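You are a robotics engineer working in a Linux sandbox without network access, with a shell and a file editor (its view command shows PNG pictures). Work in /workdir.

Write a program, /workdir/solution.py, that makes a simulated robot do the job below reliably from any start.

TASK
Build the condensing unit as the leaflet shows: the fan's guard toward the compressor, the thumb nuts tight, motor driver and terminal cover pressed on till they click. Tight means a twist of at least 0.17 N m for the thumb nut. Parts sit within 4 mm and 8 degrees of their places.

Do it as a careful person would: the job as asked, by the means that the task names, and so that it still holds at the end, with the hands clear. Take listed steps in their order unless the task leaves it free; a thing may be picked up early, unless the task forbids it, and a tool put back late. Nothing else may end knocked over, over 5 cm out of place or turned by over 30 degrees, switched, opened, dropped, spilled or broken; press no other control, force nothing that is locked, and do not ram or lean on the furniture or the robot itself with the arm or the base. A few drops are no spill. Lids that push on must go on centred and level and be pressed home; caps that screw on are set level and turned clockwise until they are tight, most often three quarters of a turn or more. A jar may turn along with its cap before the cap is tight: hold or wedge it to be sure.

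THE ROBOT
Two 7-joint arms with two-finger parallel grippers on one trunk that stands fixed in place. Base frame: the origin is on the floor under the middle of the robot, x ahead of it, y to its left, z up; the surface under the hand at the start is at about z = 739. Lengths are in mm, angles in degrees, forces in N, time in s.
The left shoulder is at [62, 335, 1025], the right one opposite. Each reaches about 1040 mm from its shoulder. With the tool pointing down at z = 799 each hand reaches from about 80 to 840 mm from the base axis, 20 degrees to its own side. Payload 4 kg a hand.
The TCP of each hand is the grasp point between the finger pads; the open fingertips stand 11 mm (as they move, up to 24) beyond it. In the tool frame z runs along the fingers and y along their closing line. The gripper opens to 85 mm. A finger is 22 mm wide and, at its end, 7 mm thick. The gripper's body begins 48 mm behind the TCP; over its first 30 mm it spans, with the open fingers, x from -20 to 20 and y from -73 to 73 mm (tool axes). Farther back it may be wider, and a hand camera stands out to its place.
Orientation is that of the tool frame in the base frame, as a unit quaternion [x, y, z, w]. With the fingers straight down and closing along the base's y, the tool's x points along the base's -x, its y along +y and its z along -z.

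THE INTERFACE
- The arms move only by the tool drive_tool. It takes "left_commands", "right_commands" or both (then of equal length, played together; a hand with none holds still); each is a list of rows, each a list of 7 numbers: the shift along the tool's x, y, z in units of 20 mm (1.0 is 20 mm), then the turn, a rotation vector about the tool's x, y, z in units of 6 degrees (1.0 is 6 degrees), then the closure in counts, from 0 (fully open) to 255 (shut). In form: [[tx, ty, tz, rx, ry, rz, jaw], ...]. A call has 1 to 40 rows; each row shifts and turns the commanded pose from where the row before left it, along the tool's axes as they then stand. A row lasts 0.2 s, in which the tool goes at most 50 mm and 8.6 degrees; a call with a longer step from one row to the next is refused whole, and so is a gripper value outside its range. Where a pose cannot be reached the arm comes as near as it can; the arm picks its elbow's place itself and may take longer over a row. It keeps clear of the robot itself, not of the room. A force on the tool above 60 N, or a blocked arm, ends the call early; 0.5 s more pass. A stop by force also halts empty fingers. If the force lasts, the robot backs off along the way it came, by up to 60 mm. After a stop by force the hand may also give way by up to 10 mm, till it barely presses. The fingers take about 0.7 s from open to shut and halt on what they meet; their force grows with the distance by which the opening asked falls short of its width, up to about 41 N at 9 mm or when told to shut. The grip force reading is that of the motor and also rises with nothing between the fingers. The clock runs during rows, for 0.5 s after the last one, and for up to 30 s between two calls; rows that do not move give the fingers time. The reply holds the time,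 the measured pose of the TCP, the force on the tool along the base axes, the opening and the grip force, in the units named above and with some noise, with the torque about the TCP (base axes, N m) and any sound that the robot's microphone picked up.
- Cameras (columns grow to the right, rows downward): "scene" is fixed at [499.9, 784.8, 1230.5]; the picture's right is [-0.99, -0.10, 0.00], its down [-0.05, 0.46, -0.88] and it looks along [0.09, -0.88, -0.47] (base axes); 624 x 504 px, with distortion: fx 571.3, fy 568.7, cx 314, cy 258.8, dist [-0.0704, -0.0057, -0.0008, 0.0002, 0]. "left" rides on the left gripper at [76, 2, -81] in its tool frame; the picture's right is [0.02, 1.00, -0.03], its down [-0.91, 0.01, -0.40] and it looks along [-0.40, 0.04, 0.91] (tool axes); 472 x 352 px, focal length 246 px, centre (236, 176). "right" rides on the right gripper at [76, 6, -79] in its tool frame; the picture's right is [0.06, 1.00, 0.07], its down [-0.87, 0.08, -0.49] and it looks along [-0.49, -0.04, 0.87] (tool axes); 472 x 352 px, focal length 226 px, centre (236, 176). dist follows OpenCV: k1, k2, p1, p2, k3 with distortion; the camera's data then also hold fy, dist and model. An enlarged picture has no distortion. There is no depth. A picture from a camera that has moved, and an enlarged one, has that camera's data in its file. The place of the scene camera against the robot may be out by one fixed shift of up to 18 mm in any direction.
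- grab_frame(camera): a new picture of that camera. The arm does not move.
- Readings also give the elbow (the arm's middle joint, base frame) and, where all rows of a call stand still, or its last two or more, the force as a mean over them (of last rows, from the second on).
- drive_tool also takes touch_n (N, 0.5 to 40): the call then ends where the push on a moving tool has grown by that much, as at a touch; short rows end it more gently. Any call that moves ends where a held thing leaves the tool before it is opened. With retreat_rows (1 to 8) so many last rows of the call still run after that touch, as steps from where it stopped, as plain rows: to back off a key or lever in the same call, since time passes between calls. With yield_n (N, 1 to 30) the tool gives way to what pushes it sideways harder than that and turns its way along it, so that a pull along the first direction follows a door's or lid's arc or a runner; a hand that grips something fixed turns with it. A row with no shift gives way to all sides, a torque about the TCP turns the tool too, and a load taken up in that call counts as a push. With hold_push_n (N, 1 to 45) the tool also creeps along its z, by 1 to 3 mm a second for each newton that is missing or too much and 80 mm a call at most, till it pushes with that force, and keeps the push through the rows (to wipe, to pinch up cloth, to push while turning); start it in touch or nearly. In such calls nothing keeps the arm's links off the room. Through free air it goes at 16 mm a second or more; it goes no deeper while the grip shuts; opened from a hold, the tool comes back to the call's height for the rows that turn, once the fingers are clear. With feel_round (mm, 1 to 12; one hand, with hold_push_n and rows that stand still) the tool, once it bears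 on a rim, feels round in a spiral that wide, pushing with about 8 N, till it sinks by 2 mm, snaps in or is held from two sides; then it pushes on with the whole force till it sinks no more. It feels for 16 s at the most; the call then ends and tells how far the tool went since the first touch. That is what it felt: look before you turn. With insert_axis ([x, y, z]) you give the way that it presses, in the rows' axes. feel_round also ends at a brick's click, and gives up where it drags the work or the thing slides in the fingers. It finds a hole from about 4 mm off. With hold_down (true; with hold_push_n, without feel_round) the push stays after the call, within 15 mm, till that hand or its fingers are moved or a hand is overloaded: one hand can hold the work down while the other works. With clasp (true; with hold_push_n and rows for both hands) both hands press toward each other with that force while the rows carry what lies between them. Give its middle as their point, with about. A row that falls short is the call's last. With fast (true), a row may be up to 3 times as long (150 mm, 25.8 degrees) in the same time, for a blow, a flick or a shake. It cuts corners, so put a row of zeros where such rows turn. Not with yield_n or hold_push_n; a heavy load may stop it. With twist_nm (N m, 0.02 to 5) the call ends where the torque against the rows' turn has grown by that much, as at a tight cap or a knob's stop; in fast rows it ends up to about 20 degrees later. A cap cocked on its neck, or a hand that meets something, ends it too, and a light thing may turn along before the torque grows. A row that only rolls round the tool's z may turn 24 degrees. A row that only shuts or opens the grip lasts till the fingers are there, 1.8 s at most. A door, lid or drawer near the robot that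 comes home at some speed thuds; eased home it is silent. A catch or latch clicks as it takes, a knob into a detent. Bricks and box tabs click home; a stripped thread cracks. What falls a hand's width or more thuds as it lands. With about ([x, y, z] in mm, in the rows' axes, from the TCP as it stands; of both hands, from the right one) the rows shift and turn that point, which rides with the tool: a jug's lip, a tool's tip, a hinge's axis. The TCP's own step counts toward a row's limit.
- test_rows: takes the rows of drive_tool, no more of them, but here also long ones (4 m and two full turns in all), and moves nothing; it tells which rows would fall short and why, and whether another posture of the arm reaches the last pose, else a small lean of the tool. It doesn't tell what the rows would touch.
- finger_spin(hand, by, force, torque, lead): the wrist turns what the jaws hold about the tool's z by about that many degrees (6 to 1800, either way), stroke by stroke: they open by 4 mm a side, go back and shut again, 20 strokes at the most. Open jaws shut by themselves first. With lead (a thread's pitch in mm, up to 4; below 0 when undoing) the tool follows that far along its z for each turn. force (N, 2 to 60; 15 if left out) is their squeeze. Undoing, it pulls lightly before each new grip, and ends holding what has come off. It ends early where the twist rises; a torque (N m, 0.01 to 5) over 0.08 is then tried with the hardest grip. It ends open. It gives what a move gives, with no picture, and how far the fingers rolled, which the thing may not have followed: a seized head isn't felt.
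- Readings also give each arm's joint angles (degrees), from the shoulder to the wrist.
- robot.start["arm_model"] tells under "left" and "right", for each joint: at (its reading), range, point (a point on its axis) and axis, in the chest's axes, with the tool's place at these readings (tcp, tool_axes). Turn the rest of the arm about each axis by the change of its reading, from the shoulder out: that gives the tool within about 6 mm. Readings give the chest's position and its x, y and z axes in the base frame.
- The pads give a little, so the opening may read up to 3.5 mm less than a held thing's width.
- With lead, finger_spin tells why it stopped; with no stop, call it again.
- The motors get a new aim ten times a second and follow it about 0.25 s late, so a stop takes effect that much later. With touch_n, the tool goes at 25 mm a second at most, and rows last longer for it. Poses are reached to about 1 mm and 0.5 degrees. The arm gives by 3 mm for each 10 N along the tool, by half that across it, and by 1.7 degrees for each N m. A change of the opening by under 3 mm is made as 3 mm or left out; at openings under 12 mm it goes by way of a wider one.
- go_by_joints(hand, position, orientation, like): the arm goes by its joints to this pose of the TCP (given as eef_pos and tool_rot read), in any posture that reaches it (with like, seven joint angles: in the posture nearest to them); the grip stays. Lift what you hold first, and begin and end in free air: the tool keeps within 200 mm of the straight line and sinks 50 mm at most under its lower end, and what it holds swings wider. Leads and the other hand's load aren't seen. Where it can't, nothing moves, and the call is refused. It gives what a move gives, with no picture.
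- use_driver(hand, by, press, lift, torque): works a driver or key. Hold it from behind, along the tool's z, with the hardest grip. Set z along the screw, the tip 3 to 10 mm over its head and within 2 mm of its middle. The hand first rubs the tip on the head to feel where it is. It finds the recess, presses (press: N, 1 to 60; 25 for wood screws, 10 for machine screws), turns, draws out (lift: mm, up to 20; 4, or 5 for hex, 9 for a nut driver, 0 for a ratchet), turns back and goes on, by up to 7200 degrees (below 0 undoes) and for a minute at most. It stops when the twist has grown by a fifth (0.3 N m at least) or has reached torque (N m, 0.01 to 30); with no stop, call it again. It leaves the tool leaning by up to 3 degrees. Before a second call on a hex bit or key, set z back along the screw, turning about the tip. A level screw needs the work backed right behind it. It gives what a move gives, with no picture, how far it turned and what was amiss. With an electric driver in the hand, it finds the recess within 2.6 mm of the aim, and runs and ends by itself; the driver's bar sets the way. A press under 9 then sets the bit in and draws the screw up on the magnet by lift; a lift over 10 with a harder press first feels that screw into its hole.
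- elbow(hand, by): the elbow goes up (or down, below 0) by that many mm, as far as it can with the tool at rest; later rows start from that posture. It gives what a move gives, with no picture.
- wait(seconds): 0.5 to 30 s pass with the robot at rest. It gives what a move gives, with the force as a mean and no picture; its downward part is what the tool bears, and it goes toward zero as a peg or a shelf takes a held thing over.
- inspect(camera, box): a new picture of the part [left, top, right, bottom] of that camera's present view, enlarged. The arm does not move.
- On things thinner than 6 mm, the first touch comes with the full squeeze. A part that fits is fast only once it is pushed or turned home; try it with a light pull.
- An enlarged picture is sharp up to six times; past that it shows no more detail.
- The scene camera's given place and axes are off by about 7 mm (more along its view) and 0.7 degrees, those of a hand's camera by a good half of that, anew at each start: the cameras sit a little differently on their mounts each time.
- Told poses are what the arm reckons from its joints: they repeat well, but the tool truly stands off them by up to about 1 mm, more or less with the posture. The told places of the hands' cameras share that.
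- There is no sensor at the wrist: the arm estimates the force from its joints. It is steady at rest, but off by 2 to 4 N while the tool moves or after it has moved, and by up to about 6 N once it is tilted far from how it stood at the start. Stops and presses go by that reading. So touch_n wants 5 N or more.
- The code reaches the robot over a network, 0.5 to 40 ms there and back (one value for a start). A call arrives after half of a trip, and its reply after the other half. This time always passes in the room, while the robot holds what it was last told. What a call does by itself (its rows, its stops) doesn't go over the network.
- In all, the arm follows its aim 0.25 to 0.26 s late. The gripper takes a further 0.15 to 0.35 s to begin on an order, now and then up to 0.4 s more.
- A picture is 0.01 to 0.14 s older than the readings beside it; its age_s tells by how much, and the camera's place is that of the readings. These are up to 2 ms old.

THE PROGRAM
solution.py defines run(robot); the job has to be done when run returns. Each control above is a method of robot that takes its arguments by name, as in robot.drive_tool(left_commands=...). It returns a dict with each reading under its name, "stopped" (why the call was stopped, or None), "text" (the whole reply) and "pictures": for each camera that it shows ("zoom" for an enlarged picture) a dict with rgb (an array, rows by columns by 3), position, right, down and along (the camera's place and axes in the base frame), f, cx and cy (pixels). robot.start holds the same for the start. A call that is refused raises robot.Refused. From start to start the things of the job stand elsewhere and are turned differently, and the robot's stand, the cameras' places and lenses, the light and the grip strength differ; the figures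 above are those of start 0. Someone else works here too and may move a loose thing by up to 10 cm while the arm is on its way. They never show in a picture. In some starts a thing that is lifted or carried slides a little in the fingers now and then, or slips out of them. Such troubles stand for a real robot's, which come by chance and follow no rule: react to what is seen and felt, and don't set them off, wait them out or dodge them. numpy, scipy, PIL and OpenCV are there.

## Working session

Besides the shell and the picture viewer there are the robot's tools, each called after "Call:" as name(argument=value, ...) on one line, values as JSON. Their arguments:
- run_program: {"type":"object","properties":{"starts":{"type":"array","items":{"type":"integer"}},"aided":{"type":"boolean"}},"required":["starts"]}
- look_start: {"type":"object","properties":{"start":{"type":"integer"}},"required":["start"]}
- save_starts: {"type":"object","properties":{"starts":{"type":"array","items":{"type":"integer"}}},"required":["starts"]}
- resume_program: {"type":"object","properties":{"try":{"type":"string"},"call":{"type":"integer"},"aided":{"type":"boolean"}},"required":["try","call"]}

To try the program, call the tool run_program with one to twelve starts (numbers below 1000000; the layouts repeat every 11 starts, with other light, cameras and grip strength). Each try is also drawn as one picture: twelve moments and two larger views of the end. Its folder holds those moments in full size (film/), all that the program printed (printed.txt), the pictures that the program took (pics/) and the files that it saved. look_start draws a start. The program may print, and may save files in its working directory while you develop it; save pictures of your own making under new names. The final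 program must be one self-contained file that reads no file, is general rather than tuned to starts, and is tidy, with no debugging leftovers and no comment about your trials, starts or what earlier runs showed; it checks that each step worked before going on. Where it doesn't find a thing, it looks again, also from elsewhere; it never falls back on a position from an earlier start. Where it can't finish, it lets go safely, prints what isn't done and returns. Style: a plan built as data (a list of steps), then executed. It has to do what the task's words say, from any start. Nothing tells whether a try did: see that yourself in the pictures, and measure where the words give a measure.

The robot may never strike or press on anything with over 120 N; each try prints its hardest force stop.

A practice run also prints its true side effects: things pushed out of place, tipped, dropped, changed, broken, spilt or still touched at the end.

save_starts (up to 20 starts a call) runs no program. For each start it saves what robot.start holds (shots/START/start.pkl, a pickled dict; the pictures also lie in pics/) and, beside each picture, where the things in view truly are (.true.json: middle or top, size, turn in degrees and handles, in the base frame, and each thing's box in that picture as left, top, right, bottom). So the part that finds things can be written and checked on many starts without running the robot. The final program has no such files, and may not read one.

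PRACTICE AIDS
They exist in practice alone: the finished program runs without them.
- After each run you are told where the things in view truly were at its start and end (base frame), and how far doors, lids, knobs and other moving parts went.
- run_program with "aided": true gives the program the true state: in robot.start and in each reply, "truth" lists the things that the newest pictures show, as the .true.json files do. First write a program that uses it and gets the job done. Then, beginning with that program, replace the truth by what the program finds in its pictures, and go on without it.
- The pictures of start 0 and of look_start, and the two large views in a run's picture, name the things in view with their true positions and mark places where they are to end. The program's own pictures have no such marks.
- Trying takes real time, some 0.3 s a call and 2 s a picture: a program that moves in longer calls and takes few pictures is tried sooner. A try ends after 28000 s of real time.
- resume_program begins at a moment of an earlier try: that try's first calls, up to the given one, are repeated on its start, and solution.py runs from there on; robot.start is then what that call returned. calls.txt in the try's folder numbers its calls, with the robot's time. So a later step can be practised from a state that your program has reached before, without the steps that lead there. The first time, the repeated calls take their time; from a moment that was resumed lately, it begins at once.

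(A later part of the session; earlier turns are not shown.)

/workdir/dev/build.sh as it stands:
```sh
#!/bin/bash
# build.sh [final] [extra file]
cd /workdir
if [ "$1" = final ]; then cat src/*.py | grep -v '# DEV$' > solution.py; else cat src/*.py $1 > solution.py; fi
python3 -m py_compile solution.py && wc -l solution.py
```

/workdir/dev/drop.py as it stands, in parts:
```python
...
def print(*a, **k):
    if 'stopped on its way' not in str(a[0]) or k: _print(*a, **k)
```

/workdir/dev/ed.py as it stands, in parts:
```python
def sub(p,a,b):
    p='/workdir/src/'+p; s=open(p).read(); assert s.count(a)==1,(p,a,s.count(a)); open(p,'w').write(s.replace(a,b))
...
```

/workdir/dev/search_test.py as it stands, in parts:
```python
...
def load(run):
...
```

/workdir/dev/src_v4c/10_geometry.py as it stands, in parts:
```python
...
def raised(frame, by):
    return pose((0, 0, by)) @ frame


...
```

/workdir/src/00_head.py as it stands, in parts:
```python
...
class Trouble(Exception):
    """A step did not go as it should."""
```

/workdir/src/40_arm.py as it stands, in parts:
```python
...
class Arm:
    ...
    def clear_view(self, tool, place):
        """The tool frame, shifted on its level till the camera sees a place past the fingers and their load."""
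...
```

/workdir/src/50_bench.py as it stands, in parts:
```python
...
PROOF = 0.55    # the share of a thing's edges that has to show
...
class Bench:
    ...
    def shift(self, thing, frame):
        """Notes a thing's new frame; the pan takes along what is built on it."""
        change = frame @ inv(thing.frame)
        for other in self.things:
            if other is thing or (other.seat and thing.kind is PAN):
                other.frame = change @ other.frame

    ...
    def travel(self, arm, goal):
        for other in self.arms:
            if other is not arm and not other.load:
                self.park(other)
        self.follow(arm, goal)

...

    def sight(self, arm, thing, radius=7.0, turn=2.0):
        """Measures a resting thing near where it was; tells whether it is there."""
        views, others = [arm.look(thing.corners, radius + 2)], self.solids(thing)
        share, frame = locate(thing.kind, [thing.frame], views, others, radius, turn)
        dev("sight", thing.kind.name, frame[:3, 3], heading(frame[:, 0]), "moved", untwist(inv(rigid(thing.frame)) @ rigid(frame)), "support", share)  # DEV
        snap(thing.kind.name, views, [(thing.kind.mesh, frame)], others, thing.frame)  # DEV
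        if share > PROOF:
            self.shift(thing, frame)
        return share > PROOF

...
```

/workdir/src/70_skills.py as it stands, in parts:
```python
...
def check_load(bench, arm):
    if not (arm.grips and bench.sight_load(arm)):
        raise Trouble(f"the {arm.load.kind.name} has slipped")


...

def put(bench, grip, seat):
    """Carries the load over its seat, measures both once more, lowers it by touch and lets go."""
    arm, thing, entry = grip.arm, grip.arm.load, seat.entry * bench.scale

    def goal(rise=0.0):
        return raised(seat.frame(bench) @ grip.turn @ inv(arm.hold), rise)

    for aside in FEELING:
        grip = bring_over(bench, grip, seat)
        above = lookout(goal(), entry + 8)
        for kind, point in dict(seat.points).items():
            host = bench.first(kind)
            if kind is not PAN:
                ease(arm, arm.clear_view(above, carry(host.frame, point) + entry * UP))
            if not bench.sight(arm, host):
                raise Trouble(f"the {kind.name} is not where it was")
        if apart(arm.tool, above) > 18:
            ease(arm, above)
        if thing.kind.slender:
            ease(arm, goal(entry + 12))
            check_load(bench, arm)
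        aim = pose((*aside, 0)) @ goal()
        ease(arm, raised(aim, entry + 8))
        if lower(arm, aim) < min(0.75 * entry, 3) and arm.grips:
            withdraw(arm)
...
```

```bash
cd /workdir && cp -r src dev/src_v6 && python3 - <<'EOF'
exec(open('dev/ed.py').read())
sub('50_bench.py','def sight(self, arm, thing, radius=7.0, turn=2.0):','def sight(self, arm, thing, radius=7.0, turn=2.0, proof=PROOF):')
sub('50_bench.py','''        if share > PROOF:
            self.shift(thing, frame)
        return share > PROOF''','''        if share > proof:
            self.shift(thing, frame)
        return share > proof''')
sub('70_skills.py','''def put(bench, grip, seat):''','''def sight_host(bench, arm, host):
    """Measures what bears a seat. If too little of it shows, a look from higher up has to prove that it is there."""
    if not bench.sight(arm, host):
        here = arm.tool
        bench.travel(arm, arm.clear_view(raised(here, 80), host.middle))
        if not bench.sight(arm, host):
            raise Trouble(f"the {host.kind.name} is not where it was")
        bench.travel(arm, here)
        check_load(bench, arm)
        bench.sight(arm, host, 3, 0.5, proof=0.4)


def put(bench, grip, seat):''')
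sub('70_skills.py','''            if not bench.sight(arm, host):
                raise Trouble(f"the {kind.name} is not where it was")
''','''            sight_host(bench, arm, host)
''')
EOF
cat dev/notight.py; cat > dev/second.py <<'EOF'

_sight_host = sight_host
def sight_host(bench, arm, host):
    def once(*a, **k):
        del bench.sight
        dev("forced second look", host.kind.name, "with", arm.load.kind.name)
        return False
    bench.sight = once
    _sight_host(bench, arm, host)
EOF
dev/build.sh "dev/notight.py dev/second.py"; diff -r dev/src_v6 src
```

```text
PLAN = [s for s in PLAN if s[1] is not tighten]
2319 solution.py
diff -r dev/src_v6/50_bench.py src/50_bench.py
157c157
<     def sight(self, arm, thing, radius=7.0, turn=2.0):
---
>     def sight(self, arm, thing, radius=7.0, turn=2.0, proof=PROOF):
163c163
<         if share > PROOF:
---
>         if share > proof:
165c165
<         return share > PROOF
---
>         return share > proof
diff -r dev/src_v6/70_skills.py src/70_skills.py
249a250,261
> def sight_host(bench, arm, host):
>     """Measures what bears a seat. If too little of it shows, a look from higher up has to prove that it is there."""
>     if not bench.sight(arm, host):
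>         here = arm.tool
>         bench.travel(arm, arm.clear_view(raised(here, 80), host.middle))
>         if not bench.sight(arm, host):
>             raise Trouble(f"the {host.kind.name} is not where it was")
>         bench.travel(arm, here)
>         check_load(bench, arm)
>         bench.sight(arm, host, 3, 0.5, proof=0.4)
> 
> 
264,265c276
<             if not bench.sight(arm, host):
<                 raise Trouble(f"the {kind.name} is not where it was")
---
>             sight_host(bench, arm, host)
```

Call:
run_program(starts=[341,256], aided=true)

```text
start 341: the program ran to its end; ended at 837 s after 432 calls; force stops 0; side effects: none; picture: runs/048_start341/film.png
truly, at the start (base frame, mm): compressor mount middle [553.0, -300.0, 746.0], turned -79.0 degrees; compressor mount middle [604.0, -345.0, 746.0], turned -85.0 degrees; compressor mount middle [514.0, -421.0, 746.0], turned -91.0 degrees; small compressor middle [696.0, -388.0, 792.0], turned -118.0 degrees; guarded fan middle [699.0, 115.0, 782.0], turned -120.0 degrees; finned condenser middle [689.0, 255.0, 806.0], turned 88.0 degrees; small receiver middle [751.0, 195.0, 806.0], turned -68.0 degrees; discharge pipe middle [691.0, 315.0, 764.0], turned 178.0 degrees; liquid pipe middle [636.0, 195.0, 765.0], turned 178.0 degrees; thumb nut middle [481.0, -259.0, 746.0], turned -94.0 degrees; thumb nut middle [607.0, -547.0, 746.0], turned -70.0 degrees; thumb nut middle [555.0, -381.0, 746.0], turned -90.0 degrees; terminal cover middle [498.0, -304.0, 747.0], turned -121.0 degrees; motor driver middle [707.0, -522.0, 762.0], turned -25.0 degrees; parts board middle [689.0, 251.0, 746.0], turned -92.0 degrees; base pan middle [742.0, -101.0, 759.0], turned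 -80.0 degrees
truly, at the end (base frame, mm): compressor mount middle [692.0, -242.0, 758.0], turned -72.0 degrees; compressor mount middle [747.0, -156.0, 758.0], turned -41.0 degrees; compressor mount middle [645.0, -152.0, 758.0], turned -68.0 degrees; small compressor middle [694.0, -198.0, 819.0], turned -93.0 degrees; guarded fan middle [703.0, -39.0, 793.0], turned -93.0 degrees; finned condenser middle [704.0, -8.0, 811.0], turned 87.0 degrees; small receiver middle [619.0, -86.0, 811.0], turned -52.0 degrees; discharge pipe middle [732.0, -89.0, 883.0], turned 70.0 degrees; liquid pipe middle [633.0, -46.0, 884.0], turned 70.0 degrees; thumb nut middle [746.0, -157.0, 784.0], turned -24.0 degrees; thumb nut middle [645.0, -152.0, 784.0], turned -43.0 degrees; thumb nut middle [692.0, -242.0, 784.0], turned -180.0 degrees; terminal cover middle [689.0, -194.0, 852.0], turned -62.0 degrees; motor driver middle [605.0, -211.0, 774.0], turned 87.0 degrees
Trouble with 'set mount 2': the right arm was stopped on its way.
The condensing unit is built.

start 256: the program ran to its end; ended at 904 s after 444 calls; force stops 0; side effects: none; picture: runs/048_start256/film.png
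truly, at the start (base frame, mm): compressor mount middle [569.0, 12.0, 753.0], turned -56.0 degrees; compressor mount middle [632.0, -164.0, 753.0], turned -92.0 degrees; compressor mount middle [679.0, -150.0, 753.0], turned -51.0 degrees; small compressor middle [828.0, -114.0, 799.0], turned -91.0 degrees; guarded fan middle [666.0, 349.0, 789.0], turned -96.0 degrees; finned condenser middle [677.0, 495.0, 812.0], turned 79.0 degrees; small receiver middle [728.0, 427.0, 812.0], turned 65.0 degrees; discharge pipe middle [688.0, 554.0, 771.0], turned 169.0 degrees; liquid pipe middle [615.0, 445.0, 772.0], turned 169.0 degrees; thumb nut middle [540.0, -52.0, 753.0], turned -64.0 degrees; thumb nut middle [580.0, -51.0, 753.0], turned -62.0 degrees; thumb nut middle [556.0, -150.0, 753.0], turned -48.0 degrees; terminal cover middle [691.0, -195.0, 754.0], turned -91.0 degrees; motor driver middle [903.0, -262.0, 769.0], turned -37.0 degrees; base pan middle [684.0, 140.0, 766.0], turned -80.0 degrees; parts board middle [676.0, 492.0, 753.0], turned -101.0 degrees
truly, at the end (base frame, mm): compressor mount middle [726.0, 101.0, 764.0], turned -48.0 degrees; compressor mount middle [626.0, 93.0, 764.0], turned -74.0 degrees; compressor mount middle [683.0, 11.0, 764.0], turned 3.0 degrees; small compressor middle [680.0, 54.0, 825.0], turned -86.0 degrees; guarded fan middle [670.0, 210.0, 800.0], turned -86.0 degrees; finned condenser middle [668.0, 242.0, 817.0], turned 94.0 degrees; small receiver middle [593.0, 155.0, 817.0], turned -7.0 degrees; discharge pipe middle [705.0, 165.0, 888.0], turned 77.0 degrees; liquid pipe middle [603.0, 196.0, 889.0], turned 77.0 degrees; thumb nut middle [682.0, 11.0, 789.0], turned -13.0 degrees; thumb nut middle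 [726.0, 100.0, 789.0], turned -45.0 degrees; thumb nut middle [627.0, 93.0, 789.0], turned -46.0 degrees; terminal cover middle [674.0, 58.0, 857.0], turned -46.0 degrees; motor driver middle [594.0, 30.0, 780.0], turned 94.0 degrees; parts board middle [676.0, 492.0, 753.0], turned -101.0 degrees
The condensing unit is built.
```

```bash
cd /workdir && for r in runs/048_start*; do echo "#### $r"; python3 - <<EOF
L=open('$r/dev.txt').read().split('\n')
for i,l in enumerate(L):
    if 'forced' in l:
        s=[x.split()[-1] for x in L[i+1:i+5] if ' sight ' in x][:2]
        print(l.replace('forced second look ',''),s)
    if 'TROUBLE' in l: print(l)
EOF
done
```

```text
#### runs/048_start256
[86] base pan with mount ['0.79', '0.82']
[106] base pan with mount ['0.8', '0.93']
[125] base pan with mount ['0.8', '0.86']
[157] base pan with compressor ['0.78', '0.8']
[179] base pan with thumb nut ['0.81', '0.86']
[199] base pan with thumb nut ['0.79', '0.84']
[221] base pan with thumb nut ['0.77', '0.83']
[243] base pan with motor driver ['0.84', '0.65']
[255] base pan with motor driver ['0.79', '0.82']
[289] compressor with terminal cover ['0.77', '0.77']
[303] compressor with terminal cover ['0.78', '0.78']
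[325] base pan with fan ['0.73', '0.86']
[344] base pan with receiver ['0.73', '0.7']
[363] base pan with condenser ['0.74', '0.81']
[385] condenser with liquid pipe ['0.91', '0.83']
[392] receiver with liquid pipe ['0.98', '0.95']
[420] condenser with discharge pipe ['0.87', '0.83']
[427] compressor with discharge pipe ['0.77', '0.81']
#### runs/048_start341
[88] base pan with mount ['0.71', '0.76']
[107] TROUBLE the right arm was stopped on its way
[130] base pan with mount ['0.74', '0.77']
[149] base pan with mount ['0.73', '0.69']
[179] base pan with compressor ['0.78', '0.8']
[200] base pan with thumb nut ['0.82', '0.63']
[219] base pan with thumb nut ['0.69', '0.52']
[239] base pan with thumb nut ['0.73', '0.71']
[258] base pan with motor driver ['0.72', '0.78']
[285] compressor with terminal cover ['0.8', '0.78']
[314] base pan with fan ['0.77', '0.83']
[333] base pan with receiver ['0.76', '0.76']
[352] base pan with condenser ['0.83', '0.84']
[374] condenser with liquid pipe ['0.82', '0.88']
[381] receiver with liquid pipe ['0.96', '0.98']
[408] condenser with discharge pipe ['0.93', '0.92']
[415] compressor with discharge pipe ['0.87', '0.83']
```

```bash
cd /workdir && dev/build.sh final && cp solution.py dev/final_v7.py; awk 'length>120' solution.py; grep -n "DEV\|dev(\|snap(\|truly\|Spy\|open(\|pickle" solution.py; diff dev/final_v6.py solution.py | wc -l
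```

```text
2224 solution.py
30
```

Call:
run_program(starts=[346,347,348,349,350,351,352,353,354,355,356,357])

```text
start 346: the program ran to its end; ended at 1441 s after 594 calls; force stops 0; side effects: none; picture: runs/049_start346/film.png
truly, at the start (base frame, mm): compressor mount middle [629.0, -245.0, 752.0], turned -69.0 degrees; compressor mount middle [566.0, -268.0, 752.0], turned -98.0 degrees; compressor mount middle [604.0, -350.0, 752.0], turned -105.0 degrees; small compressor middle [729.0, -256.0, 801.0], turned -99.0 degrees; guarded fan middle [810.0, 173.0, 790.0], turned -93.0 degrees; finned condenser middle [680.0, 336.0, 815.0], turned 96.0 degrees; small receiver middle [754.0, 281.0, 815.0], turned -153.0 degrees; discharge pipe middle [674.0, 400.0, 771.0], turned -174.0 degrees; liquid pipe middle [632.0, 265.0, 772.0], turned -173.0 degrees; thumb nut middle [506.0, -164.0, 752.0], turned -102.0 degrees; thumb nut middle [537.0, -235.0, 752.0], turned -84.0 degrees; thumb nut middle [543.0, -384.0, 752.0], turned -63.0 degrees; terminal cover middle [654.0, -371.0, 753.0], turned -96.0 degrees; motor driver middle [676.0, -441.0, 769.0], turned 41.0 degrees; base pan middle [738.0, -18.0, 766.0], turned -95.0 degrees; parts board middle [681.0, 332.0, 752.0], turned -84.0 degrees
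truly, at the end (base frame, mm): compressor mount middle [718.0, -72.0, 764.0], turned -105.0 degrees; compressor mount middle [637.0, -141.0, 764.0], turned -53.0 degrees; compressor mount middle [616.0, -35.0, 764.0], turned -81.0 degrees; small compressor middle [651.0, -97.0, 829.0], turned -109.0 degrees; guarded fan middle [710.0, 62.0, 802.0], turned -109.0 degrees; finned condenser middle [720.0, 94.0, 821.0], turned 71.0 degrees; small receiver middle [609.0, 40.0, 821.0], turned -152.0 degrees; discharge pipe middle [723.0, 2.0, 898.0], turned -127.0 degrees; liquid pipe middle [637.0, 77.0, 899.0], turned -126.0 degrees; thumb nut middle [718.0, -71.0, 784.0], turned 158.0 degrees; thumb nut middle [637.0, -141.0, 784.0], turned 57.0 degrees; thumb nut middle [617.0, -36.0, 784.0], turned -62.0 degrees; terminal cover middle [647.0, -91.0, 864.0], turned -44.0 degrees; motor driver middle [557.0, -84.0, 781.0], turned 71.0 degrees; parts board middle [680.0, 332.0, 752.0], turned -84.0 degrees
The condensing unit is built.

start 347: the program ran to its end; ended at 1429 s after 575 calls; force stops 0; side effects: none; picture: runs/049_start347/film.png
truly, at the start (base frame, mm): compressor mount middle [658.0, -324.0, 750.0], turned -98.0 degrees; compressor mount middle [553.0, -303.0, 750.0], turned -69.0 degrees; compressor mount middle [592.0, -364.0, 750.0], turned -77.0 degrees; small compressor middle [761.0, -356.0, 799.0], turned -104.0 degrees; guarded fan middle [775.0, 130.0, 788.0], turned -99.0 degrees; finned condenser middle [712.0, 325.0, 813.0], turned 86.0 degrees; small receiver middle [776.0, 258.0, 813.0], turned -69.0 degrees; discharge pipe middle [717.0, 389.0, 769.0], turned 176.0 degrees; liquid pipe middle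 [653.0, 263.0, 770.0], turned 176.0 degrees; thumb nut middle [514.0, -210.0, 750.0], turned -73.0 degrees; thumb nut middle [484.0, -299.0, 750.0], turned -102.0 degrees; thumb nut middle [523.0, -384.0, 750.0], turned -120.0 degrees; terminal cover middle [474.0, -412.0, 751.0], turned -74.0 degrees; motor driver middle [666.0, -496.0, 767.0], turned -33.0 degrees
truly, at the end (base frame, mm): compressor mount middle [746.0, -156.0, 761.0], turned -74.0 degrees; compressor mount middle [665.0, -224.0, 761.0], turned -60.0 degrees; compressor mount middle [646.0, -118.0, 761.0], turned -68.0 degrees; small compressor middle [680.0, -181.0, 826.0], turned -111.0 degrees; guarded fan middle [740.0, -23.0, 800.0], turned -110.0 degrees; finned condenser middle [753.0, 9.0, 819.0], turned 70.0 degrees; small receiver middle [640.0, -42.0, 819.0], turned -39.0 degrees; discharge pipe middle [754.0, -83.0, 895.0], turned -128.0 degrees; liquid pipe middle [668.0, -7.0, 896.0], turned -128.0 degrees; thumb nut middle [747.0, -156.0, 781.0], turned -128.0 degrees; thumb nut middle [664.0, -225.0, 781.0], turned 92.0 degrees; thumb nut middle [646.0, -118.0, 781.0], turned -65.0 degrees; terminal cover middle [676.0, -175.0, 862.0], turned -14.0 degrees; motor driver middle [585.0, -166.0, 779.0], turned 70.0 degrees; parts board middle [712.0, 321.0, 749.0], turned -94.0 degrees
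The condensing unit is built.

start 348: the program ran to its end; ended at 2610 s after 847 calls; force stops 0; side effects: none; picture: runs/049_start348/film.png
truly, at the start (base frame, mm): compressor mount middle [631.0, -245.0, 754.0], turned -86.0 degrees; compressor mount middle [602.0, -32.0, 754.0], turned -126.0 degrees; compressor mount middle [627.0, -74.0, 754.0], turned -73.0 degrees; small compressor middle [833.0, -124.0, 806.0], turned -54.0 degrees; guarded fan middle [705.0, 345.0, 795.0], turned -74.0 degrees; finned condenser middle [678.0, 525.0, 822.0], turned 75.0 degrees; small receiver middle [730.0, 442.0, 822.0], turned 102.0 degrees; discharge pipe middle [696.0, 591.0, 775.0], turned 165.0 degrees; liquid pipe middle [602.0, 473.0, 776.0], turned 165.0 degrees; thumb nut middle [534.0, -83.0, 754.0], turned -78.0 degrees; thumb nut middle [716.0, -78.0, 754.0], turned -119.0 degrees; thumb nut middle [620.0, -146.0, 754.0], turned -81.0 degrees; terminal cover middle [723.0, -275.0, 755.0], turned -118.0 degrees; motor driver middle [824.0, -271.0, 772.0], turned 10.0 degrees; base pan middle [730.0, 138.0, 769.0], turned -83.0 degrees; parts board middle [677.0, 521.0, 753.0], turned -105.0 degrees
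truly, at the end (base frame, mm): compressor mount middle [591.0, 96.0, 767.0], turned -92.0 degrees; compressor mount middle [702.0, 68.0, 767.0], turned -105.0 degrees; compressor mount middle [623.0, -15.0, 767.0], turned -108.0 degrees; small compressor middle [634.0, 34.0, 836.0], turned -104.0 degrees; guarded fan middle [682.0, 209.0, 808.0], turned -104.0 degrees; finned condenser middle [690.0, 244.0, 828.0], turned 76.0 degrees; small receiver middle [576.0, 177.0, 828.0], turned 42.0 degrees; discharge pipe middle [702.0, 146.0, 910.0], turned -122.0 degrees; liquid pipe middle [602.0, 218.0, 911.0], turned -121.0 degrees; thumb nut middle [622.0, -15.0, 788.0], turned 72.0 degrees; thumb nut middle [703.0, 68.0, 788.0], turned -6.0 degrees; thumb nut middle [591.0, 96.0, 788.0], turned 144.0 degrees; terminal cover middle [629.0, 40.0, 874.0], turned -135.0 degrees; motor driver middle [532.0, 39.0, 785.0], turned 76.0 degrees; parts board middle [677.0, 521.0, 753.0], turned -105.0 degrees
Trouble with 'set thumb nut 3': the right arm was stopped on its way.
Trouble with 'set thumb nut 3': the right arm was stopped on its way.
Trouble with 'set thumb nut 3': the right arm was stopped on its way.
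Trouble with 'set thumb nut 3': the right arm was stopped on its way.
Trouble with 'set the terminal cover': the right arm was stopped on its way.
Trouble with 'set the fan': the left arm was stopped on its way.
The condensing unit is built.

start 349: the program ran to its end; ended at 1691 s after 654 calls; force stops 0; side effects: none; picture: runs/049_start349/film.png
truly, at the start (base frame, mm): compressor mount middle [503.0, -256.0, 741.0], turned -84.0 degrees; compressor mount middle [598.0, -221.0, 741.0], turned -120.0 degrees; compressor mount middle [532.0, -225.0, 741.0], turned -137.0 degrees; small compressor middle [757.0, -272.0, 787.0], turned -85.0 degrees; guarded fan middle [792.0, 213.0, 777.0], turned -94.0 degrees; finned condenser middle [716.0, 393.0, 801.0], turned 55.0 degrees; small receiver middle [735.0, 307.0, 801.0], turned 66.0 degrees; discharge pipe middle [752.0, 442.0, 759.0], turned 145.0 degrees; liquid pipe middle [638.0, 372.0, 760.0], turned 145.0 degrees; thumb nut middle [538.0, -140.0, 741.0], turned -62.0 degrees; thumb nut middle [546.0, -301.0, 741.0], turned -88.0 degrees; thumb nut middle [743.0, -176.0, 741.0], turned -103.0 degrees; terminal cover middle [617.0, -399.0, 742.0], turned -119.0 degrees; motor driver middle [721.0, -391.0, 757.0], turned -15.0 degrees; base pan middle [728.0, 14.0, 754.0], turned -94.0 degrees
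truly, at the end (base frame, mm): compressor mount middle [614.0, -11.0, 752.0], turned -80.0 degrees; compressor mount middle [708.0, -51.0, 752.0], turned -76.0 degrees; compressor mount middle [626.0, -112.0, 752.0], turned -172.0 degrees; small compressor middle [644.0, -72.0, 814.0], turned -113.0 degrees; guarded fan middle [708.0, 74.0, 788.0], turned -113.0 degrees; finned condenser middle [721.0, 104.0, 806.0], turned 67.0 degrees; small receiver middle [612.0, 61.0, 806.0], turned 6.0 degrees; discharge pipe middle [718.0, 18.0, 878.0], turned -131.0 degrees; liquid pipe middle [640.0, 94.0, 880.0], turned -131.0 degrees; thumb nut middle [627.0, -113.0, 771.0], turned 149.0 degrees; thumb nut middle [614.0, -12.0, 771.0], turned -128.0 degrees; thumb nut middle [708.0, -51.0, 771.0], turned 101.0 degrees; terminal cover middle [641.0, -66.0, 847.0], turned -74.0 degrees; motor driver middle [555.0, -54.0, 768.0], turned 67.0 degrees; parts board middle [714.0, 390.0, 740.0], turned -125.0 degrees
Trouble with 'set the discharge pipe': the left arm was stopped on its way.
Trouble with 'set the discharge pipe': the discharge pipe has slipped.
Trouble with 'set the discharge pipe': the fingers did not get hold of the discharge pipe.
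The condensing unit is built.

start 350: the program ran to its end; ended at 1431 s after 579 calls; force stops 0; side effects: none; picture: runs/049_start350/film.png
truly, at the start (base frame, mm): compressor mount middle [484.0, 213.0, 746.0], turned -57.0 degrees; compressor mount middle [588.0, 276.0, 746.0], turned -17.0 degrees; compressor mount middle [544.0, 156.0, 746.0], turned -70.0 degrees; small compressor middle [783.0, 341.0, 795.0], turned -60.0 degrees; guarded fan middle [393.0, 640.0, 784.0], turned -45.0 degrees; finned condenser middle [385.0, 845.0, 809.0], turned 127.0 degrees; small receiver middle [477.0, 836.0, 809.0], turned -141.0 degrees; discharge pipe middle [346.0, 896.0, 765.0], turned -143.0 degrees; liquid pipe middle [380.0, 758.0, 766.0], turned -143.0 degrees; thumb nut middle [695.0, 234.0, 746.0], turned -38.0 degrees; thumb nut middle [605.0, 189.0, 746.0], turned -88.0 degrees; thumb nut middle [606.0, 99.0, 746.0], turned -54.0 degrees; terminal cover middle [652.0, 52.0, 747.0], turned -37.0 degrees; motor driver middle [883.0, 279.0, 763.0], turned 27.0 degrees; base pan middle [523.0, 436.0, 759.0], turned -13.0 degrees; parts board middle [387.0, 841.0, 745.0], turned -53.0 degrees
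truly, at the end (base frame, mm): compressor mount middle [664.0, 423.0, 758.0], turned -28.0 degrees; compressor mount middle [585.0, 497.0, 758.0], turned -47.0 degrees; compressor mount middle [561.0, 391.0, 758.0], turned -70.0 degrees; small compressor middle [619.0, 434.0, 823.0], turned -13.0 degrees; guarded fan middle [453.0, 474.0, 796.0], turned -13.0 degrees; finned condenser middle [420.0, 481.0, 815.0], turned 167.0 degrees; small receiver middle [487.0, 374.0, 815.0], turned -142.0 degrees; discharge pipe middle [512.0, 495.0, 892.0], turned 150.0 degrees; liquid pipe middle [446.0, 398.0, 893.0], turned 150.0 degrees; thumb nut middle [585.0, 497.0, 778.0], turned -41.0 degrees; thumb nut middle [664.0, 423.0, 778.0], turned 142.0 degrees; thumb nut middle [561.0, 391.0, 778.0], turned -141.0 degrees; terminal cover middle [613.0, 429.0, 859.0], turned -37.0 degrees; motor driver middle [616.0, 337.0, 775.0], turned 167.0 degrees; base pan middle [523.0, 436.0, 759.0], turned -13.0 degrees
The condensing unit is built.

start 351: the program ran to its end; ended at 1634 s after 585 calls; force stops 0; side effects: none; picture: runs/049_start351/film.png
truly, at the start (base frame, mm): compressor mount middle [500.0, -182.0, 749.0], turned -94.0 degrees; compressor mount middle [563.0, -372.0, 749.0], turned -94.0 degrees; compressor mount middle [574.0, -415.0, 749.0], turned -78.0 degrees; small compressor middle [694.0, -446.0, 800.0], turned -108.0 degrees; guarded fan middle [738.0, 82.0, 789.0], turned -107.0 degrees; finned condenser middle [726.0, 243.0, 815.0], turned 86.0 degrees; small receiver middle [794.0, 172.0, 815.0], turned 78.0 degrees; discharge pipe middle [731.0, 310.0, 769.0], turned 176.0 degrees; liquid pipe middle [663.0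, 177.0, 770.0], turned 176.0 degrees; thumb nut middle [484.0, -534.0, 749.0], turned -130.0 degrees; thumb nut middle [454.0, -356.0, 749.0], turned -78.0 degrees; thumb nut middle [533.0, -437.0, 749.0], turned -99.0 degrees; terminal cover middle [547.0, -309.0, 750.0], turned -129.0 degrees; motor driver middle [610.0, -556.0, 767.0], turned -21.0 degrees; parts board middle [726.0, 238.0, 748.0], turned -94.0 degrees; base pan middle [740.0, -165.0, 763.0], turned -123.0 degrees
truly, at the end (base frame, mm): compressor mount middle [668.0, -188.0, 761.0], turned -94.0 degrees; compressor mount middle [765.0, -250.0, 761.0], turned -35.0 degrees; compressor mount middle [663.0, -302.0, 761.0], turned -93.0 degrees; small compressor middle [689.0, -260.0, 830.0], turned -123.0 degrees; guarded fan middle [790.0, -112.0, 802.0], turned -124.0 degrees; finned condenser middle [809.0, -82.0, 822.0], turned 57.0 degrees; small receiver middle [680.0, -107.0, 822.0], turned 108.0 degrees; discharge pipe middle [788.0, -177.0, 902.0], turned -141.0 degrees; liquid pipe middle [718.0, -77.0, 903.0], turned -142.0 degrees; thumb nut middle [669.0, -188.0, 782.0], turned -109.0 degrees; thumb nut middle [662.0, -301.0, 782.0], turned 48.0 degrees; thumb nut middle [764.0, -250.0, 782.0], turned -163.0 degrees; terminal cover middle [687.0, -253.0, 867.0], turned -113.0 degrees; motor driver middle [595.0, -222.0, 779.0], turned 57.0 degrees
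The condensing unit is built.

start 352: the program ran to its end; ended at 1671 s after 632 calls; force stops 0; side effects: none; picture: runs/049_start352/film.png
truly, at the start (base frame, mm): compressor mount middle [553.0, -300.0, 746.0], turned -79.0 degrees; compressor mount middle [604.0, -345.0, 746.0], turned -85.0 degrees; compressor mount middle [514.0, -421.0, 746.0], turned -91.0 degrees; small compressor middle [696.0, -388.0, 792.0], turned -118.0 degrees; guarded fan middle [699.0, 115.0, 782.0], turned -120.0 degrees; finned condenser middle [689.0, 255.0, 806.0], turned 88.0 degrees; small receiver middle [751.0, 195.0, 806.0], turned -68.0 degrees; discharge pipe middle [691.0, 315.0, 764.0], turned 178.0 degrees; liquid pipe middle [636.0, 195.0, 765.0], turned 178.0 degrees; thumb nut middle [481.0, -259.0, 746.0], turned -94.0 degrees; thumb nut middle [607.0, -547.0, 746.0], turned -70.0 degrees; thumb nut middle [555.0, -381.0, 746.0], turned -90.0 degrees; terminal cover middle [498.0, -304.0, 747.0], turned -121.0 degrees; motor driver middle [707.0, -522.0, 762.0], turned -25.0 degrees; leaflet middle [931.0, -515.0, 863.0], turned -123.0 degrees
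truly, at the end (base frame, mm): compressor mount middle [701.0, -261.0, 758.0], turned -74.0 degrees; compressor mount middle [751.0, -173.0, 758.0], turned -38.0 degrees; compressor mount middle [648.0, -175.0, 758.0], turned -123.0 degrees; small compressor middle [701.0, -218.0, 819.0], turned -90.0 degrees; guarded fan middle [715.0, 35.0, 760.0], turned 90.0 degrees; finned condenser middle [689.0, 255.0, 806.0], turned 88.0 degrees; small receiver middle [751.0, 195.0, 806.0], turned -68.0 degrees; discharge pipe middle [691.0, 315.0, 764.0], turned 178.0 degrees; liquid pipe middle [636.0, 195.0, 765.0], turned 178.0 degrees; thumb nut middle [750.0, -174.0, 776.0], turned -118.0 degrees; thumb nut middle [649.0, -175.0, 776.0], turned -144.0 degrees; thumb nut middle [700.0, -262.0, 776.0], turned 101.0 degrees; terminal cover middle [695.0, -213.0, 852.0], turned -62.0 degrees; motor driver middle [612.0, -236.0, 774.0], turned 90.0 degrees
Trouble with 'set the fan': the left arm was stopped on its way.
Trouble with 'set the fan': the hands can't move the fan as it lies.
Trouble with 'set the fan': the hands can't move the fan as it lies.
Trouble with 'set the fan': the hands can't move the fan as it lies.
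Trouble with 'set the fan': the hands can't move the fan as it lies.
Trouble with 'set the fan': the hands can't move the fan as it lies.
Trouble with 'set the fan': the hands can't move the fan as it lies.
Trouble with 'set the fan': the hands can't move the fan as it lies.
Trouble with 'set the fan': the hands can't move the fan as it lies.
Trouble with 'set the fan': the hands can't move the fan as it lies.
Not done: set the fan; set the receiver; set the condenser; set the liquid pipe; set the discharge pipe.

start 353: the program ran to its end; ended at 1647 s after 617 calls; force stops 0; side effects: none; picture: runs/049_start353/film.png
truly, at the start (base frame, mm): compressor mount middle [699.0, -68.0, 742.0], turned -41.0 degrees; compressor mount middle [750.0, -161.0, 742.0], turned -111.0 degrees; compressor mount middle [611.0, -158.0, 742.0], turned -110.0 degrees; small compressor middle [879.0, -108.0, 791.0], turned -62.0 degrees; guarded fan middle [653.0, 343.0, 781.0], turned -78.0 degrees; finned condenser middle [606.0, 511.0, 806.0], turned 89.0 degrees; small receiver middle [673.0, 448.0, 806.0], turned -68.0 degrees; discharge pipe middle [607.0, 576.0, 762.0], turned 179.0 degrees; liquid pipe middle [550.0, 446.0, 763.0], turned 179.0 degrees; thumb nut middle [685.0, -131.0, 742.0], turned -90.0 degrees; thumb nut middle [556.0, -5.0, 742.0], turned -91.0 degrees; thumb nut middle [627.0, -246.0, 742.0], turned -97.0 degrees; terminal cover middle [697.0, -214.0, 743.0], turned -95.0 degrees; motor driver middle [929.0, -251.0, 759.0], turned 13.0 degrees; base pan middle [766.0, 166.0, 756.0], turned -127.0 degrees; parts board middle [606.0, 507.0, 742.0], turned -91.0 degrees
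truly, at the end (base frame, mm): compressor mount middle [726.0, 91.0, 754.0], turned -32.0 degrees; compressor mount middle [623.0, 60.0, 754.0], turned -102.0 degrees; compressor mount middle [646.0, 165.0, 754.0], turned -82.0 degrees; small compressor middle [655.0, 94.0, 819.0], turned -133.0 degrees; guarded fan middle [771.0, 216.0, 793.0], turned -133.0 degrees; finned condenser middle [794.0, 241.0, 812.0], turned 47.0 degrees; small receiver middle [671.0, 237.0, 812.0], turned -144.0 degrees; discharge pipe middle [760.0, 155.0, 888.0], turned -150.0 degrees; liquid pipe middle [710.0, 259.0, 889.0], turned -151.0 degrees; thumb nut middle [623.0, 60.0, 774.0], turned -149.0 degrees; thumb nut middle [725.0, 91.0, 774.0], turned -136.0 degrees; thumb nut middle [647.0, 165.0, 774.0], turned -152.0 degrees; terminal cover middle [653.0, 101.0, 855.0], turned -95.0 degrees; motor driver middle [573.0, 144.0, 772.0], turned 47.0 degrees; parts board middle [606.0, 507.0, 742.0], turned -91.0 degrees
Trouble with 'set the motor driver': the right arm was stopped on its way.
The condensing unit is built.

start 354: the program ran to its end; ended at 1501 s after 591 calls; force stops 0; side effects: none; picture: runs/049_start354/film.png
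truly, at the start (base frame, mm): compressor mount middle [600.0, -98.0, 743.0], turned -90.0 degrees; compressor mount middle [643.0, -213.0, 743.0], turned -92.0 degrees; compressor mount middle [650.0, -422.0, 743.0], turned -136.0 degrees; small compressor middle [763.0, -293.0, 791.0], turned -72.0 degrees; guarded fan middle [848.0, 171.0, 780.0], turned -76.0 degrees; finned condenser middle [652.0, 307.0, 805.0], turned 84.0 degrees; small receiver middle [712.0, 240.0, 805.0], turned 63.0 degrees; discharge pipe middle [659.0, 370.0, 762.0], turned 174.0 degrees; liquid pipe middle [592.0, 248.0, 763.0], turned 174.0 degrees; thumb nut middle [538.0, -136.0, 743.0], turned -56.0 degrees; thumb nut middle [523.0, -239.0, 743.0], turned -75.0 degrees; thumb nut middle [483.0, -389.0, 743.0], turned -126.0 degrees; terminal cover middle [606.0, -403.0, 744.0], turned -89.0 degrees; motor driver middle [780.0, -428.0, 760.0], turned 15.0 degrees; parts board middle [652.0, 304.0, 743.0], turned -96.0 degrees; base pan middle [764.0, -47.0, 756.0], turned -82.0 degrees
truly, at the end (base frame, mm): compressor mount middle [621.0, -117.0, 755.0], turned -134.0 degrees; compressor mount middle [704.0, -51.0, 755.0], turned -76.0 degrees; compressor mount middle [604.0, -13.0, 755.0], turned -120.0 degrees; small compressor middle [638.0, -75.0, 818.0], turned -112.0 degrees; guarded fan middle [700.0, 78.0, 792.0], turned -112.0 degrees; finned condenser middle [712.0, 109.0, 811.0], turned 68.0 degrees; small receiver middle [601.0, 61.0, 811.0], turned 80.0 degrees; discharge pipe middle [711.0, 19.0, 885.0], turned -129.0 degrees; liquid pipe middle [630.0, 95.0, 886.0], turned -129.0 degrees; thumb nut middle [703.0, -52.0, 774.0], turned -52.0 degrees; thumb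 nut middle [620.0, -117.0, 774.0], turned 16.0 degrees; thumb nut middle [605.0, -13.0, 774.0], turned 79.0 degrees; terminal cover middle [634.0, -69.0, 853.0], turned -31.0 degrees; motor driver middle [545.0, -58.0, 772.0], turned 69.0 degrees; parts board middle [652.0, 304.0, 743.0], turned -96.0 degrees
The condensing unit is built.

start 355: the program ran to its end; ended at 1959 s after 738 calls; force stops 0; side effects: none; picture: runs/049_start355/film.png
truly, at the start (base frame, mm): compressor mount middle [569.0, 12.0, 753.0], turned -56.0 degrees; compressor mount middle [632.0, -164.0, 753.0], turned -92.0 degrees; compressor mount middle [679.0, -150.0, 753.0], turned -51.0 degrees; small compressor middle [828.0, -114.0, 799.0], turned -91.0 degrees; guarded fan middle [666.0, 349.0, 789.0], turned -96.0 degrees; finned condenser middle [677.0, 495.0, 812.0], turned 79.0 degrees; small receiver middle [728.0, 427.0, 812.0], turned 65.0 degrees; discharge pipe middle [688.0, 554.0, 771.0], turned 169.0 degrees; liquid pipe middle [615.0, 445.0, 772.0], turned 169.0 degrees; thumb nut middle [540.0, -52.0, 753.0], turned -64.0 degrees; thumb nut middle [580.0, -51.0, 753.0], turned -62.0 degrees; thumb nut middle [556.0, -150.0, 753.0], turned -48.0 degrees; terminal cover middle [691.0, -195.0, 754.0], turned -91.0 degrees; motor driver middle [903.0, -262.0, 769.0], turned -37.0 degrees; base pan middle [684.0, 140.0, 766.0], turned -80.0 degrees; parts board middle [676.0, 492.0, 753.0], turned -101.0 degrees
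truly, at the end (base frame, mm): compressor mount middle [727.0, 102.0, 764.0], turned -48.0 degrees; compressor mount middle [627.0, 94.0, 764.0], turned -74.0 degrees; compressor mount middle [683.0, 12.0, 764.0], turned -42.0 degrees; small compressor middle [680.0, 55.0, 825.0], turned -86.0 degrees; guarded fan middle [671.0, 211.0, 800.0], turned -86.0 degrees; finned condenser middle [669.0, 242.0, 817.0], turned 94.0 degrees; small receiver middle [593.0, 156.0, 817.0], turned -9.0 degrees; discharge pipe middle [705.0, 165.0, 888.0], turned 76.0 degrees; liquid pipe middle [604.0, 197.0, 889.0], turned 76.0 degrees; thumb nut middle [683.0, 11.0, 783.0], turned -59.0 degrees; thumb nut middle [726.0, 101.0, 783.0], turned -121.0 degrees; thumb nut middle [627.0, 94.0, 783.0], turned -116.0 degrees; terminal cover middle [674.0, 59.0, 857.0], turned -46.0 degrees; motor driver middle [594.0, 31.0, 780.0], turned 94.0 degrees; parts board middle [676.0, 492.0, 753.0], turned -101.0 degrees
Trouble with 'set mount 2': the fingers did not get hold of the mount.
Trouble with 'set thumb nut 2': the right arm was stopped on its way.
Trouble with 'set thumb nut 2': the right arm was stopped on its way.
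The condensing unit is built.

start 356: the program ran to its end; ended at 1752 s after 616 calls; force stops 0; side effects: none; picture: runs/049_start356/film.png
truly, at the start (base frame, mm): compressor mount middle [554.0, -301.0, 745.0], turned -58.0 degrees; compressor mount middle [534.0, -137.0, 745.0], turned -71.0 degrees; compressor mount middle [606.0, -256.0, 745.0], turned -89.0 degrees; small compressor middle [775.0, -236.0, 795.0], turned -80.0 degrees; guarded fan middle [671.0, 231.0, 784.0], turned -95.0 degrees; finned condenser middle [710.0, 373.0, 810.0], turned 89.0 degrees; small receiver middle [778.0, 307.0, 810.0], turned 67.0 degrees; discharge pipe middle [711.0, 438.0, 765.0], turned 179.0 degrees; liquid pipe middle [651.0, 306.0, 766.0], turned 179.0 degrees; thumb nut middle [583.0, -209.0, 745.0], turned -94.0 degrees; thumb nut middle [537.0, -248.0, 745.0], turned -114.0 degrees; thumb nut middle [577.0, -104.0, 745.0], turned -105.0 degrees; terminal cover middle [635.0, -414.0, 746.0], turned -101.0 degrees; motor driver middle [764.0, -341.0, 762.0], turned 10.0 degrees
truly, at the end (base frame, mm): compressor mount middle [604.0, -40.0, 757.0], turned -15.0 degrees; compressor mount middle [714.0, -56.0, 757.0], turned -144.0 degrees; compressor mount middle [644.0, -143.0, 757.0], turned -105.0 degrees; small compressor middle [651.0, -95.0, 824.0], turned -99.0 degrees; guarded fan middle [681.0, 75.0, 796.0], turned -99.0 degrees; finned condenser middle [686.0, 110.0, 816.0], turned 81.0 degrees; small receiver middle [583.0, 35.0, 816.0], turned 83.0 degrees; discharge pipe middle [706.0, 18.0, 894.0], turned -117.0 degrees; liquid pipe middle [603.0, 77.0, 895.0], turned -116.0 degrees; thumb nut middle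 [713.0, -57.0, 778.0], turned -89.0 degrees; thumb nut middle [604.0, -40.0, 778.0], turned -31.0 degrees; thumb nut middle [643.0, -143.0, 778.0], turned 115.0 degrees; terminal cover middle [645.0, -89.0, 860.0], turned -42.0 degrees; motor driver middle [552.0, -99.0, 775.0], turned 81.0 degrees; parts board middle [709.0, 368.0, 744.0], turned -91.0 degrees
The condensing unit is built.

start 357: the program ran to its end; ended at 1511 s after 612 calls; force stops 0; side effects: none; picture: runs/049_start357/film.png
truly, at the start (base frame, mm): compressor mount middle [629.0, -245.0, 752.0], turned -69.0 degrees; compressor mount middle [566.0, -268.0, 752.0], turned -98.0 degrees; compressor mount middle [604.0, -350.0, 752.0], turned -105.0 degrees; small compressor middle [729.0, -256.0, 801.0], turned -99.0 degrees; guarded fan middle [810.0, 173.0, 790.0], turned -93.0 degrees; finned condenser middle [680.0, 336.0, 815.0], turned 96.0 degrees; small receiver middle [754.0, 281.0, 815.0], turned -153.0 degrees; discharge pipe middle [674.0, 400.0, 771.0], turned -174.0 degrees; liquid pipe middle [632.0, 265.0, 772.0], turned -173.0 degrees; thumb nut middle [506.0, -164.0, 752.0], turned -102.0 degrees; thumb nut middle [537.0, -235.0, 752.0], turned -84.0 degrees; thumb nut middle [543.0, -384.0, 752.0], turned -63.0 degrees; terminal cover middle [654.0, -371.0, 753.0], turned -96.0 degrees; motor driver middle [676.0, -441.0, 769.0], turned 41.0 degrees; parts board middle [681.0, 332.0, 752.0], turned -84.0 degrees; base pan middle [738.0, -18.0, 766.0], turned -95.0 degrees
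truly, at the end (base frame, mm): compressor mount middle [720.0, -72.0, 764.0], turned -113.0 degrees; compressor mount middle [639.0, -142.0, 764.0], turned -52.0 degrees; compressor mount middle [617.0, -37.0, 764.0], turned -72.0 degrees; small compressor middle [653.0, -98.0, 829.0], turned -110.0 degrees; guarded fan middle [712.0, 60.0, 802.0], turned -109.0 degrees; finned condenser middle [722.0, 92.0, 821.0], turned 71.0 degrees; small receiver middle [611.0, 39.0, 821.0], turned -154.0 degrees; discharge pipe middle [726.0, 0.0, 897.0], turned -127.0 degrees; liquid pipe middle [639.0, 75.0, 899.0], turned -127.0 degrees; thumb nut middle [719.0, -73.0, 784.0], turned 146.0 degrees; thumb nut middle [638.0, -143.0, 784.0], turned 45.0 degrees; thumb nut middle [618.0, -37.0, 784.0], turned -62.0 degrees; terminal cover middle [649.0, -92.0, 864.0], turned -51.0 degrees; motor driver middle [558.0, -85.0, 781.0], turned 71.0 degrees; parts board middle [681.0, 332.0, 752.0], turned -84.0 degrees
Trouble with 'set the liquid pipe': the liquid pipe has slipped.
The condensing unit is built.
```

```bash
cd /workdir && cmp solution.py dev/final_v7.py && echo "solution = v7"; sed -n 520,632p runs/049_start352/calls.txt | awk '{printf "%s:%s:%s ", $1,int($2),substr($4,1,1)}'; echo
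python3 - <<'EOF'
import glob,json,numpy as np,cv2
ims=[]
for s in range(346,358):
    run=f'runs/049_start{s}'
    calls=[int(l.split()[0]) for l in open(run+'/calls.txt') if 'inspect' in l]
    fs=sorted(glob.glob(run+'/pics/*_zoom.png'),key=lambda f:int(f.split('/')[-1].split('_')[0]))
    js=[json.load(open(f[:-3]+'json')) for f in fs]
    rz=[j['right'][2] for j in js]
    for k in range(1,len(fs)-1):
        if abs(rz[k-1]-rz[k+1])>0.65 and abs(rz[k]-(rz[k-1]+rz[k+1])/2)<0.1:
            im=cv2.imread(fs[k]); im=(255*(im/255)**.7).astype(np.uint8); cv2.putText(im,f'{s}:{calls[k]}',(5,24),0,.9,(0,0,255),2); ims.append(cv2.resize(im,None,fx=.6,fy=.6,interpolation=cv2.INTER_AREA))
print(len(ims))
while len(ims)%5: ims.append(ims[0]*0)
cv2.imwrite('view/ex.png',np.vstack([np.hstack(ims[i:i+5]) for i in range(0,len(ims),5)]))
EOF
```

```text
solution = v7
520:1336:d 521:1343:d 522:1343:i 523:1349:d 524:1349:i 525:1355:d 526:1355:i 527:1360:d 528:1360:i 529:1389:d 530:1389:d 531:1392:g 532:1400:d 533:1400:i 534:1402:d 535:1402:i 536:1410:d 537:1416:d 538:1416:i 539:1422:d 540:1429:d 541:1429:i 542:1433:d 543:1433:i 544:1433:i 545:1433:i 546:1439:d 547:1445:d 548:1445:i 549:1452:d 550:1458:d 551:1458:i 552:1458:i 553:1458:i 554:1458:i 555:1464:d 556:1470:d 557:1470:i 558:1477:d 559:1484:d 560:1484:i 561:1487:d 562:1487:i 563:1488:i 564:1488:i 565:1488:i 566:1494:d 567:1500:d 568:1500:i 569:1507:d 570:1513:d 571:1513:i 572:1517:d 573:1517:i 574:1517:i 575:1517:i 576:1517:i 577:1523:d 578:1529:d 579:1529:i 580:1536:d 581:1543:d 582:1543:i 583:1546:d 584:1547:i 585:1547:i 586:1547:i 587:1547:i 588:1553:d 589:1559:d 590:1559:i 591:1566:d 592:1572:d 593:1572:i 594:1576:d 595:1576:i 596:1576:i 597:1576:i 598:1576:i 599:1582:d 600:1588:d 601:1588:i 602:1595:d 603:1602:d 604:1602:i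 605:1605:d 606:1605:i 607:1605:i 608:1606:i 609:1606:i 610:1612:d 611:1618:d 612:1618:i 613:1625:d 614:1631:d 615:1631:i 616:1635:d 617:1635:i 618:1635:i 619:1635:i 620:1635:i 621:1641:d 622:1647:d 623:1647:i 624:1654:d 625:1661:d 626:1661:i 627:1664:d 628:1664:i 629:1664:i 630:1665:i 631:1665:i 632:1671:d 
18
```

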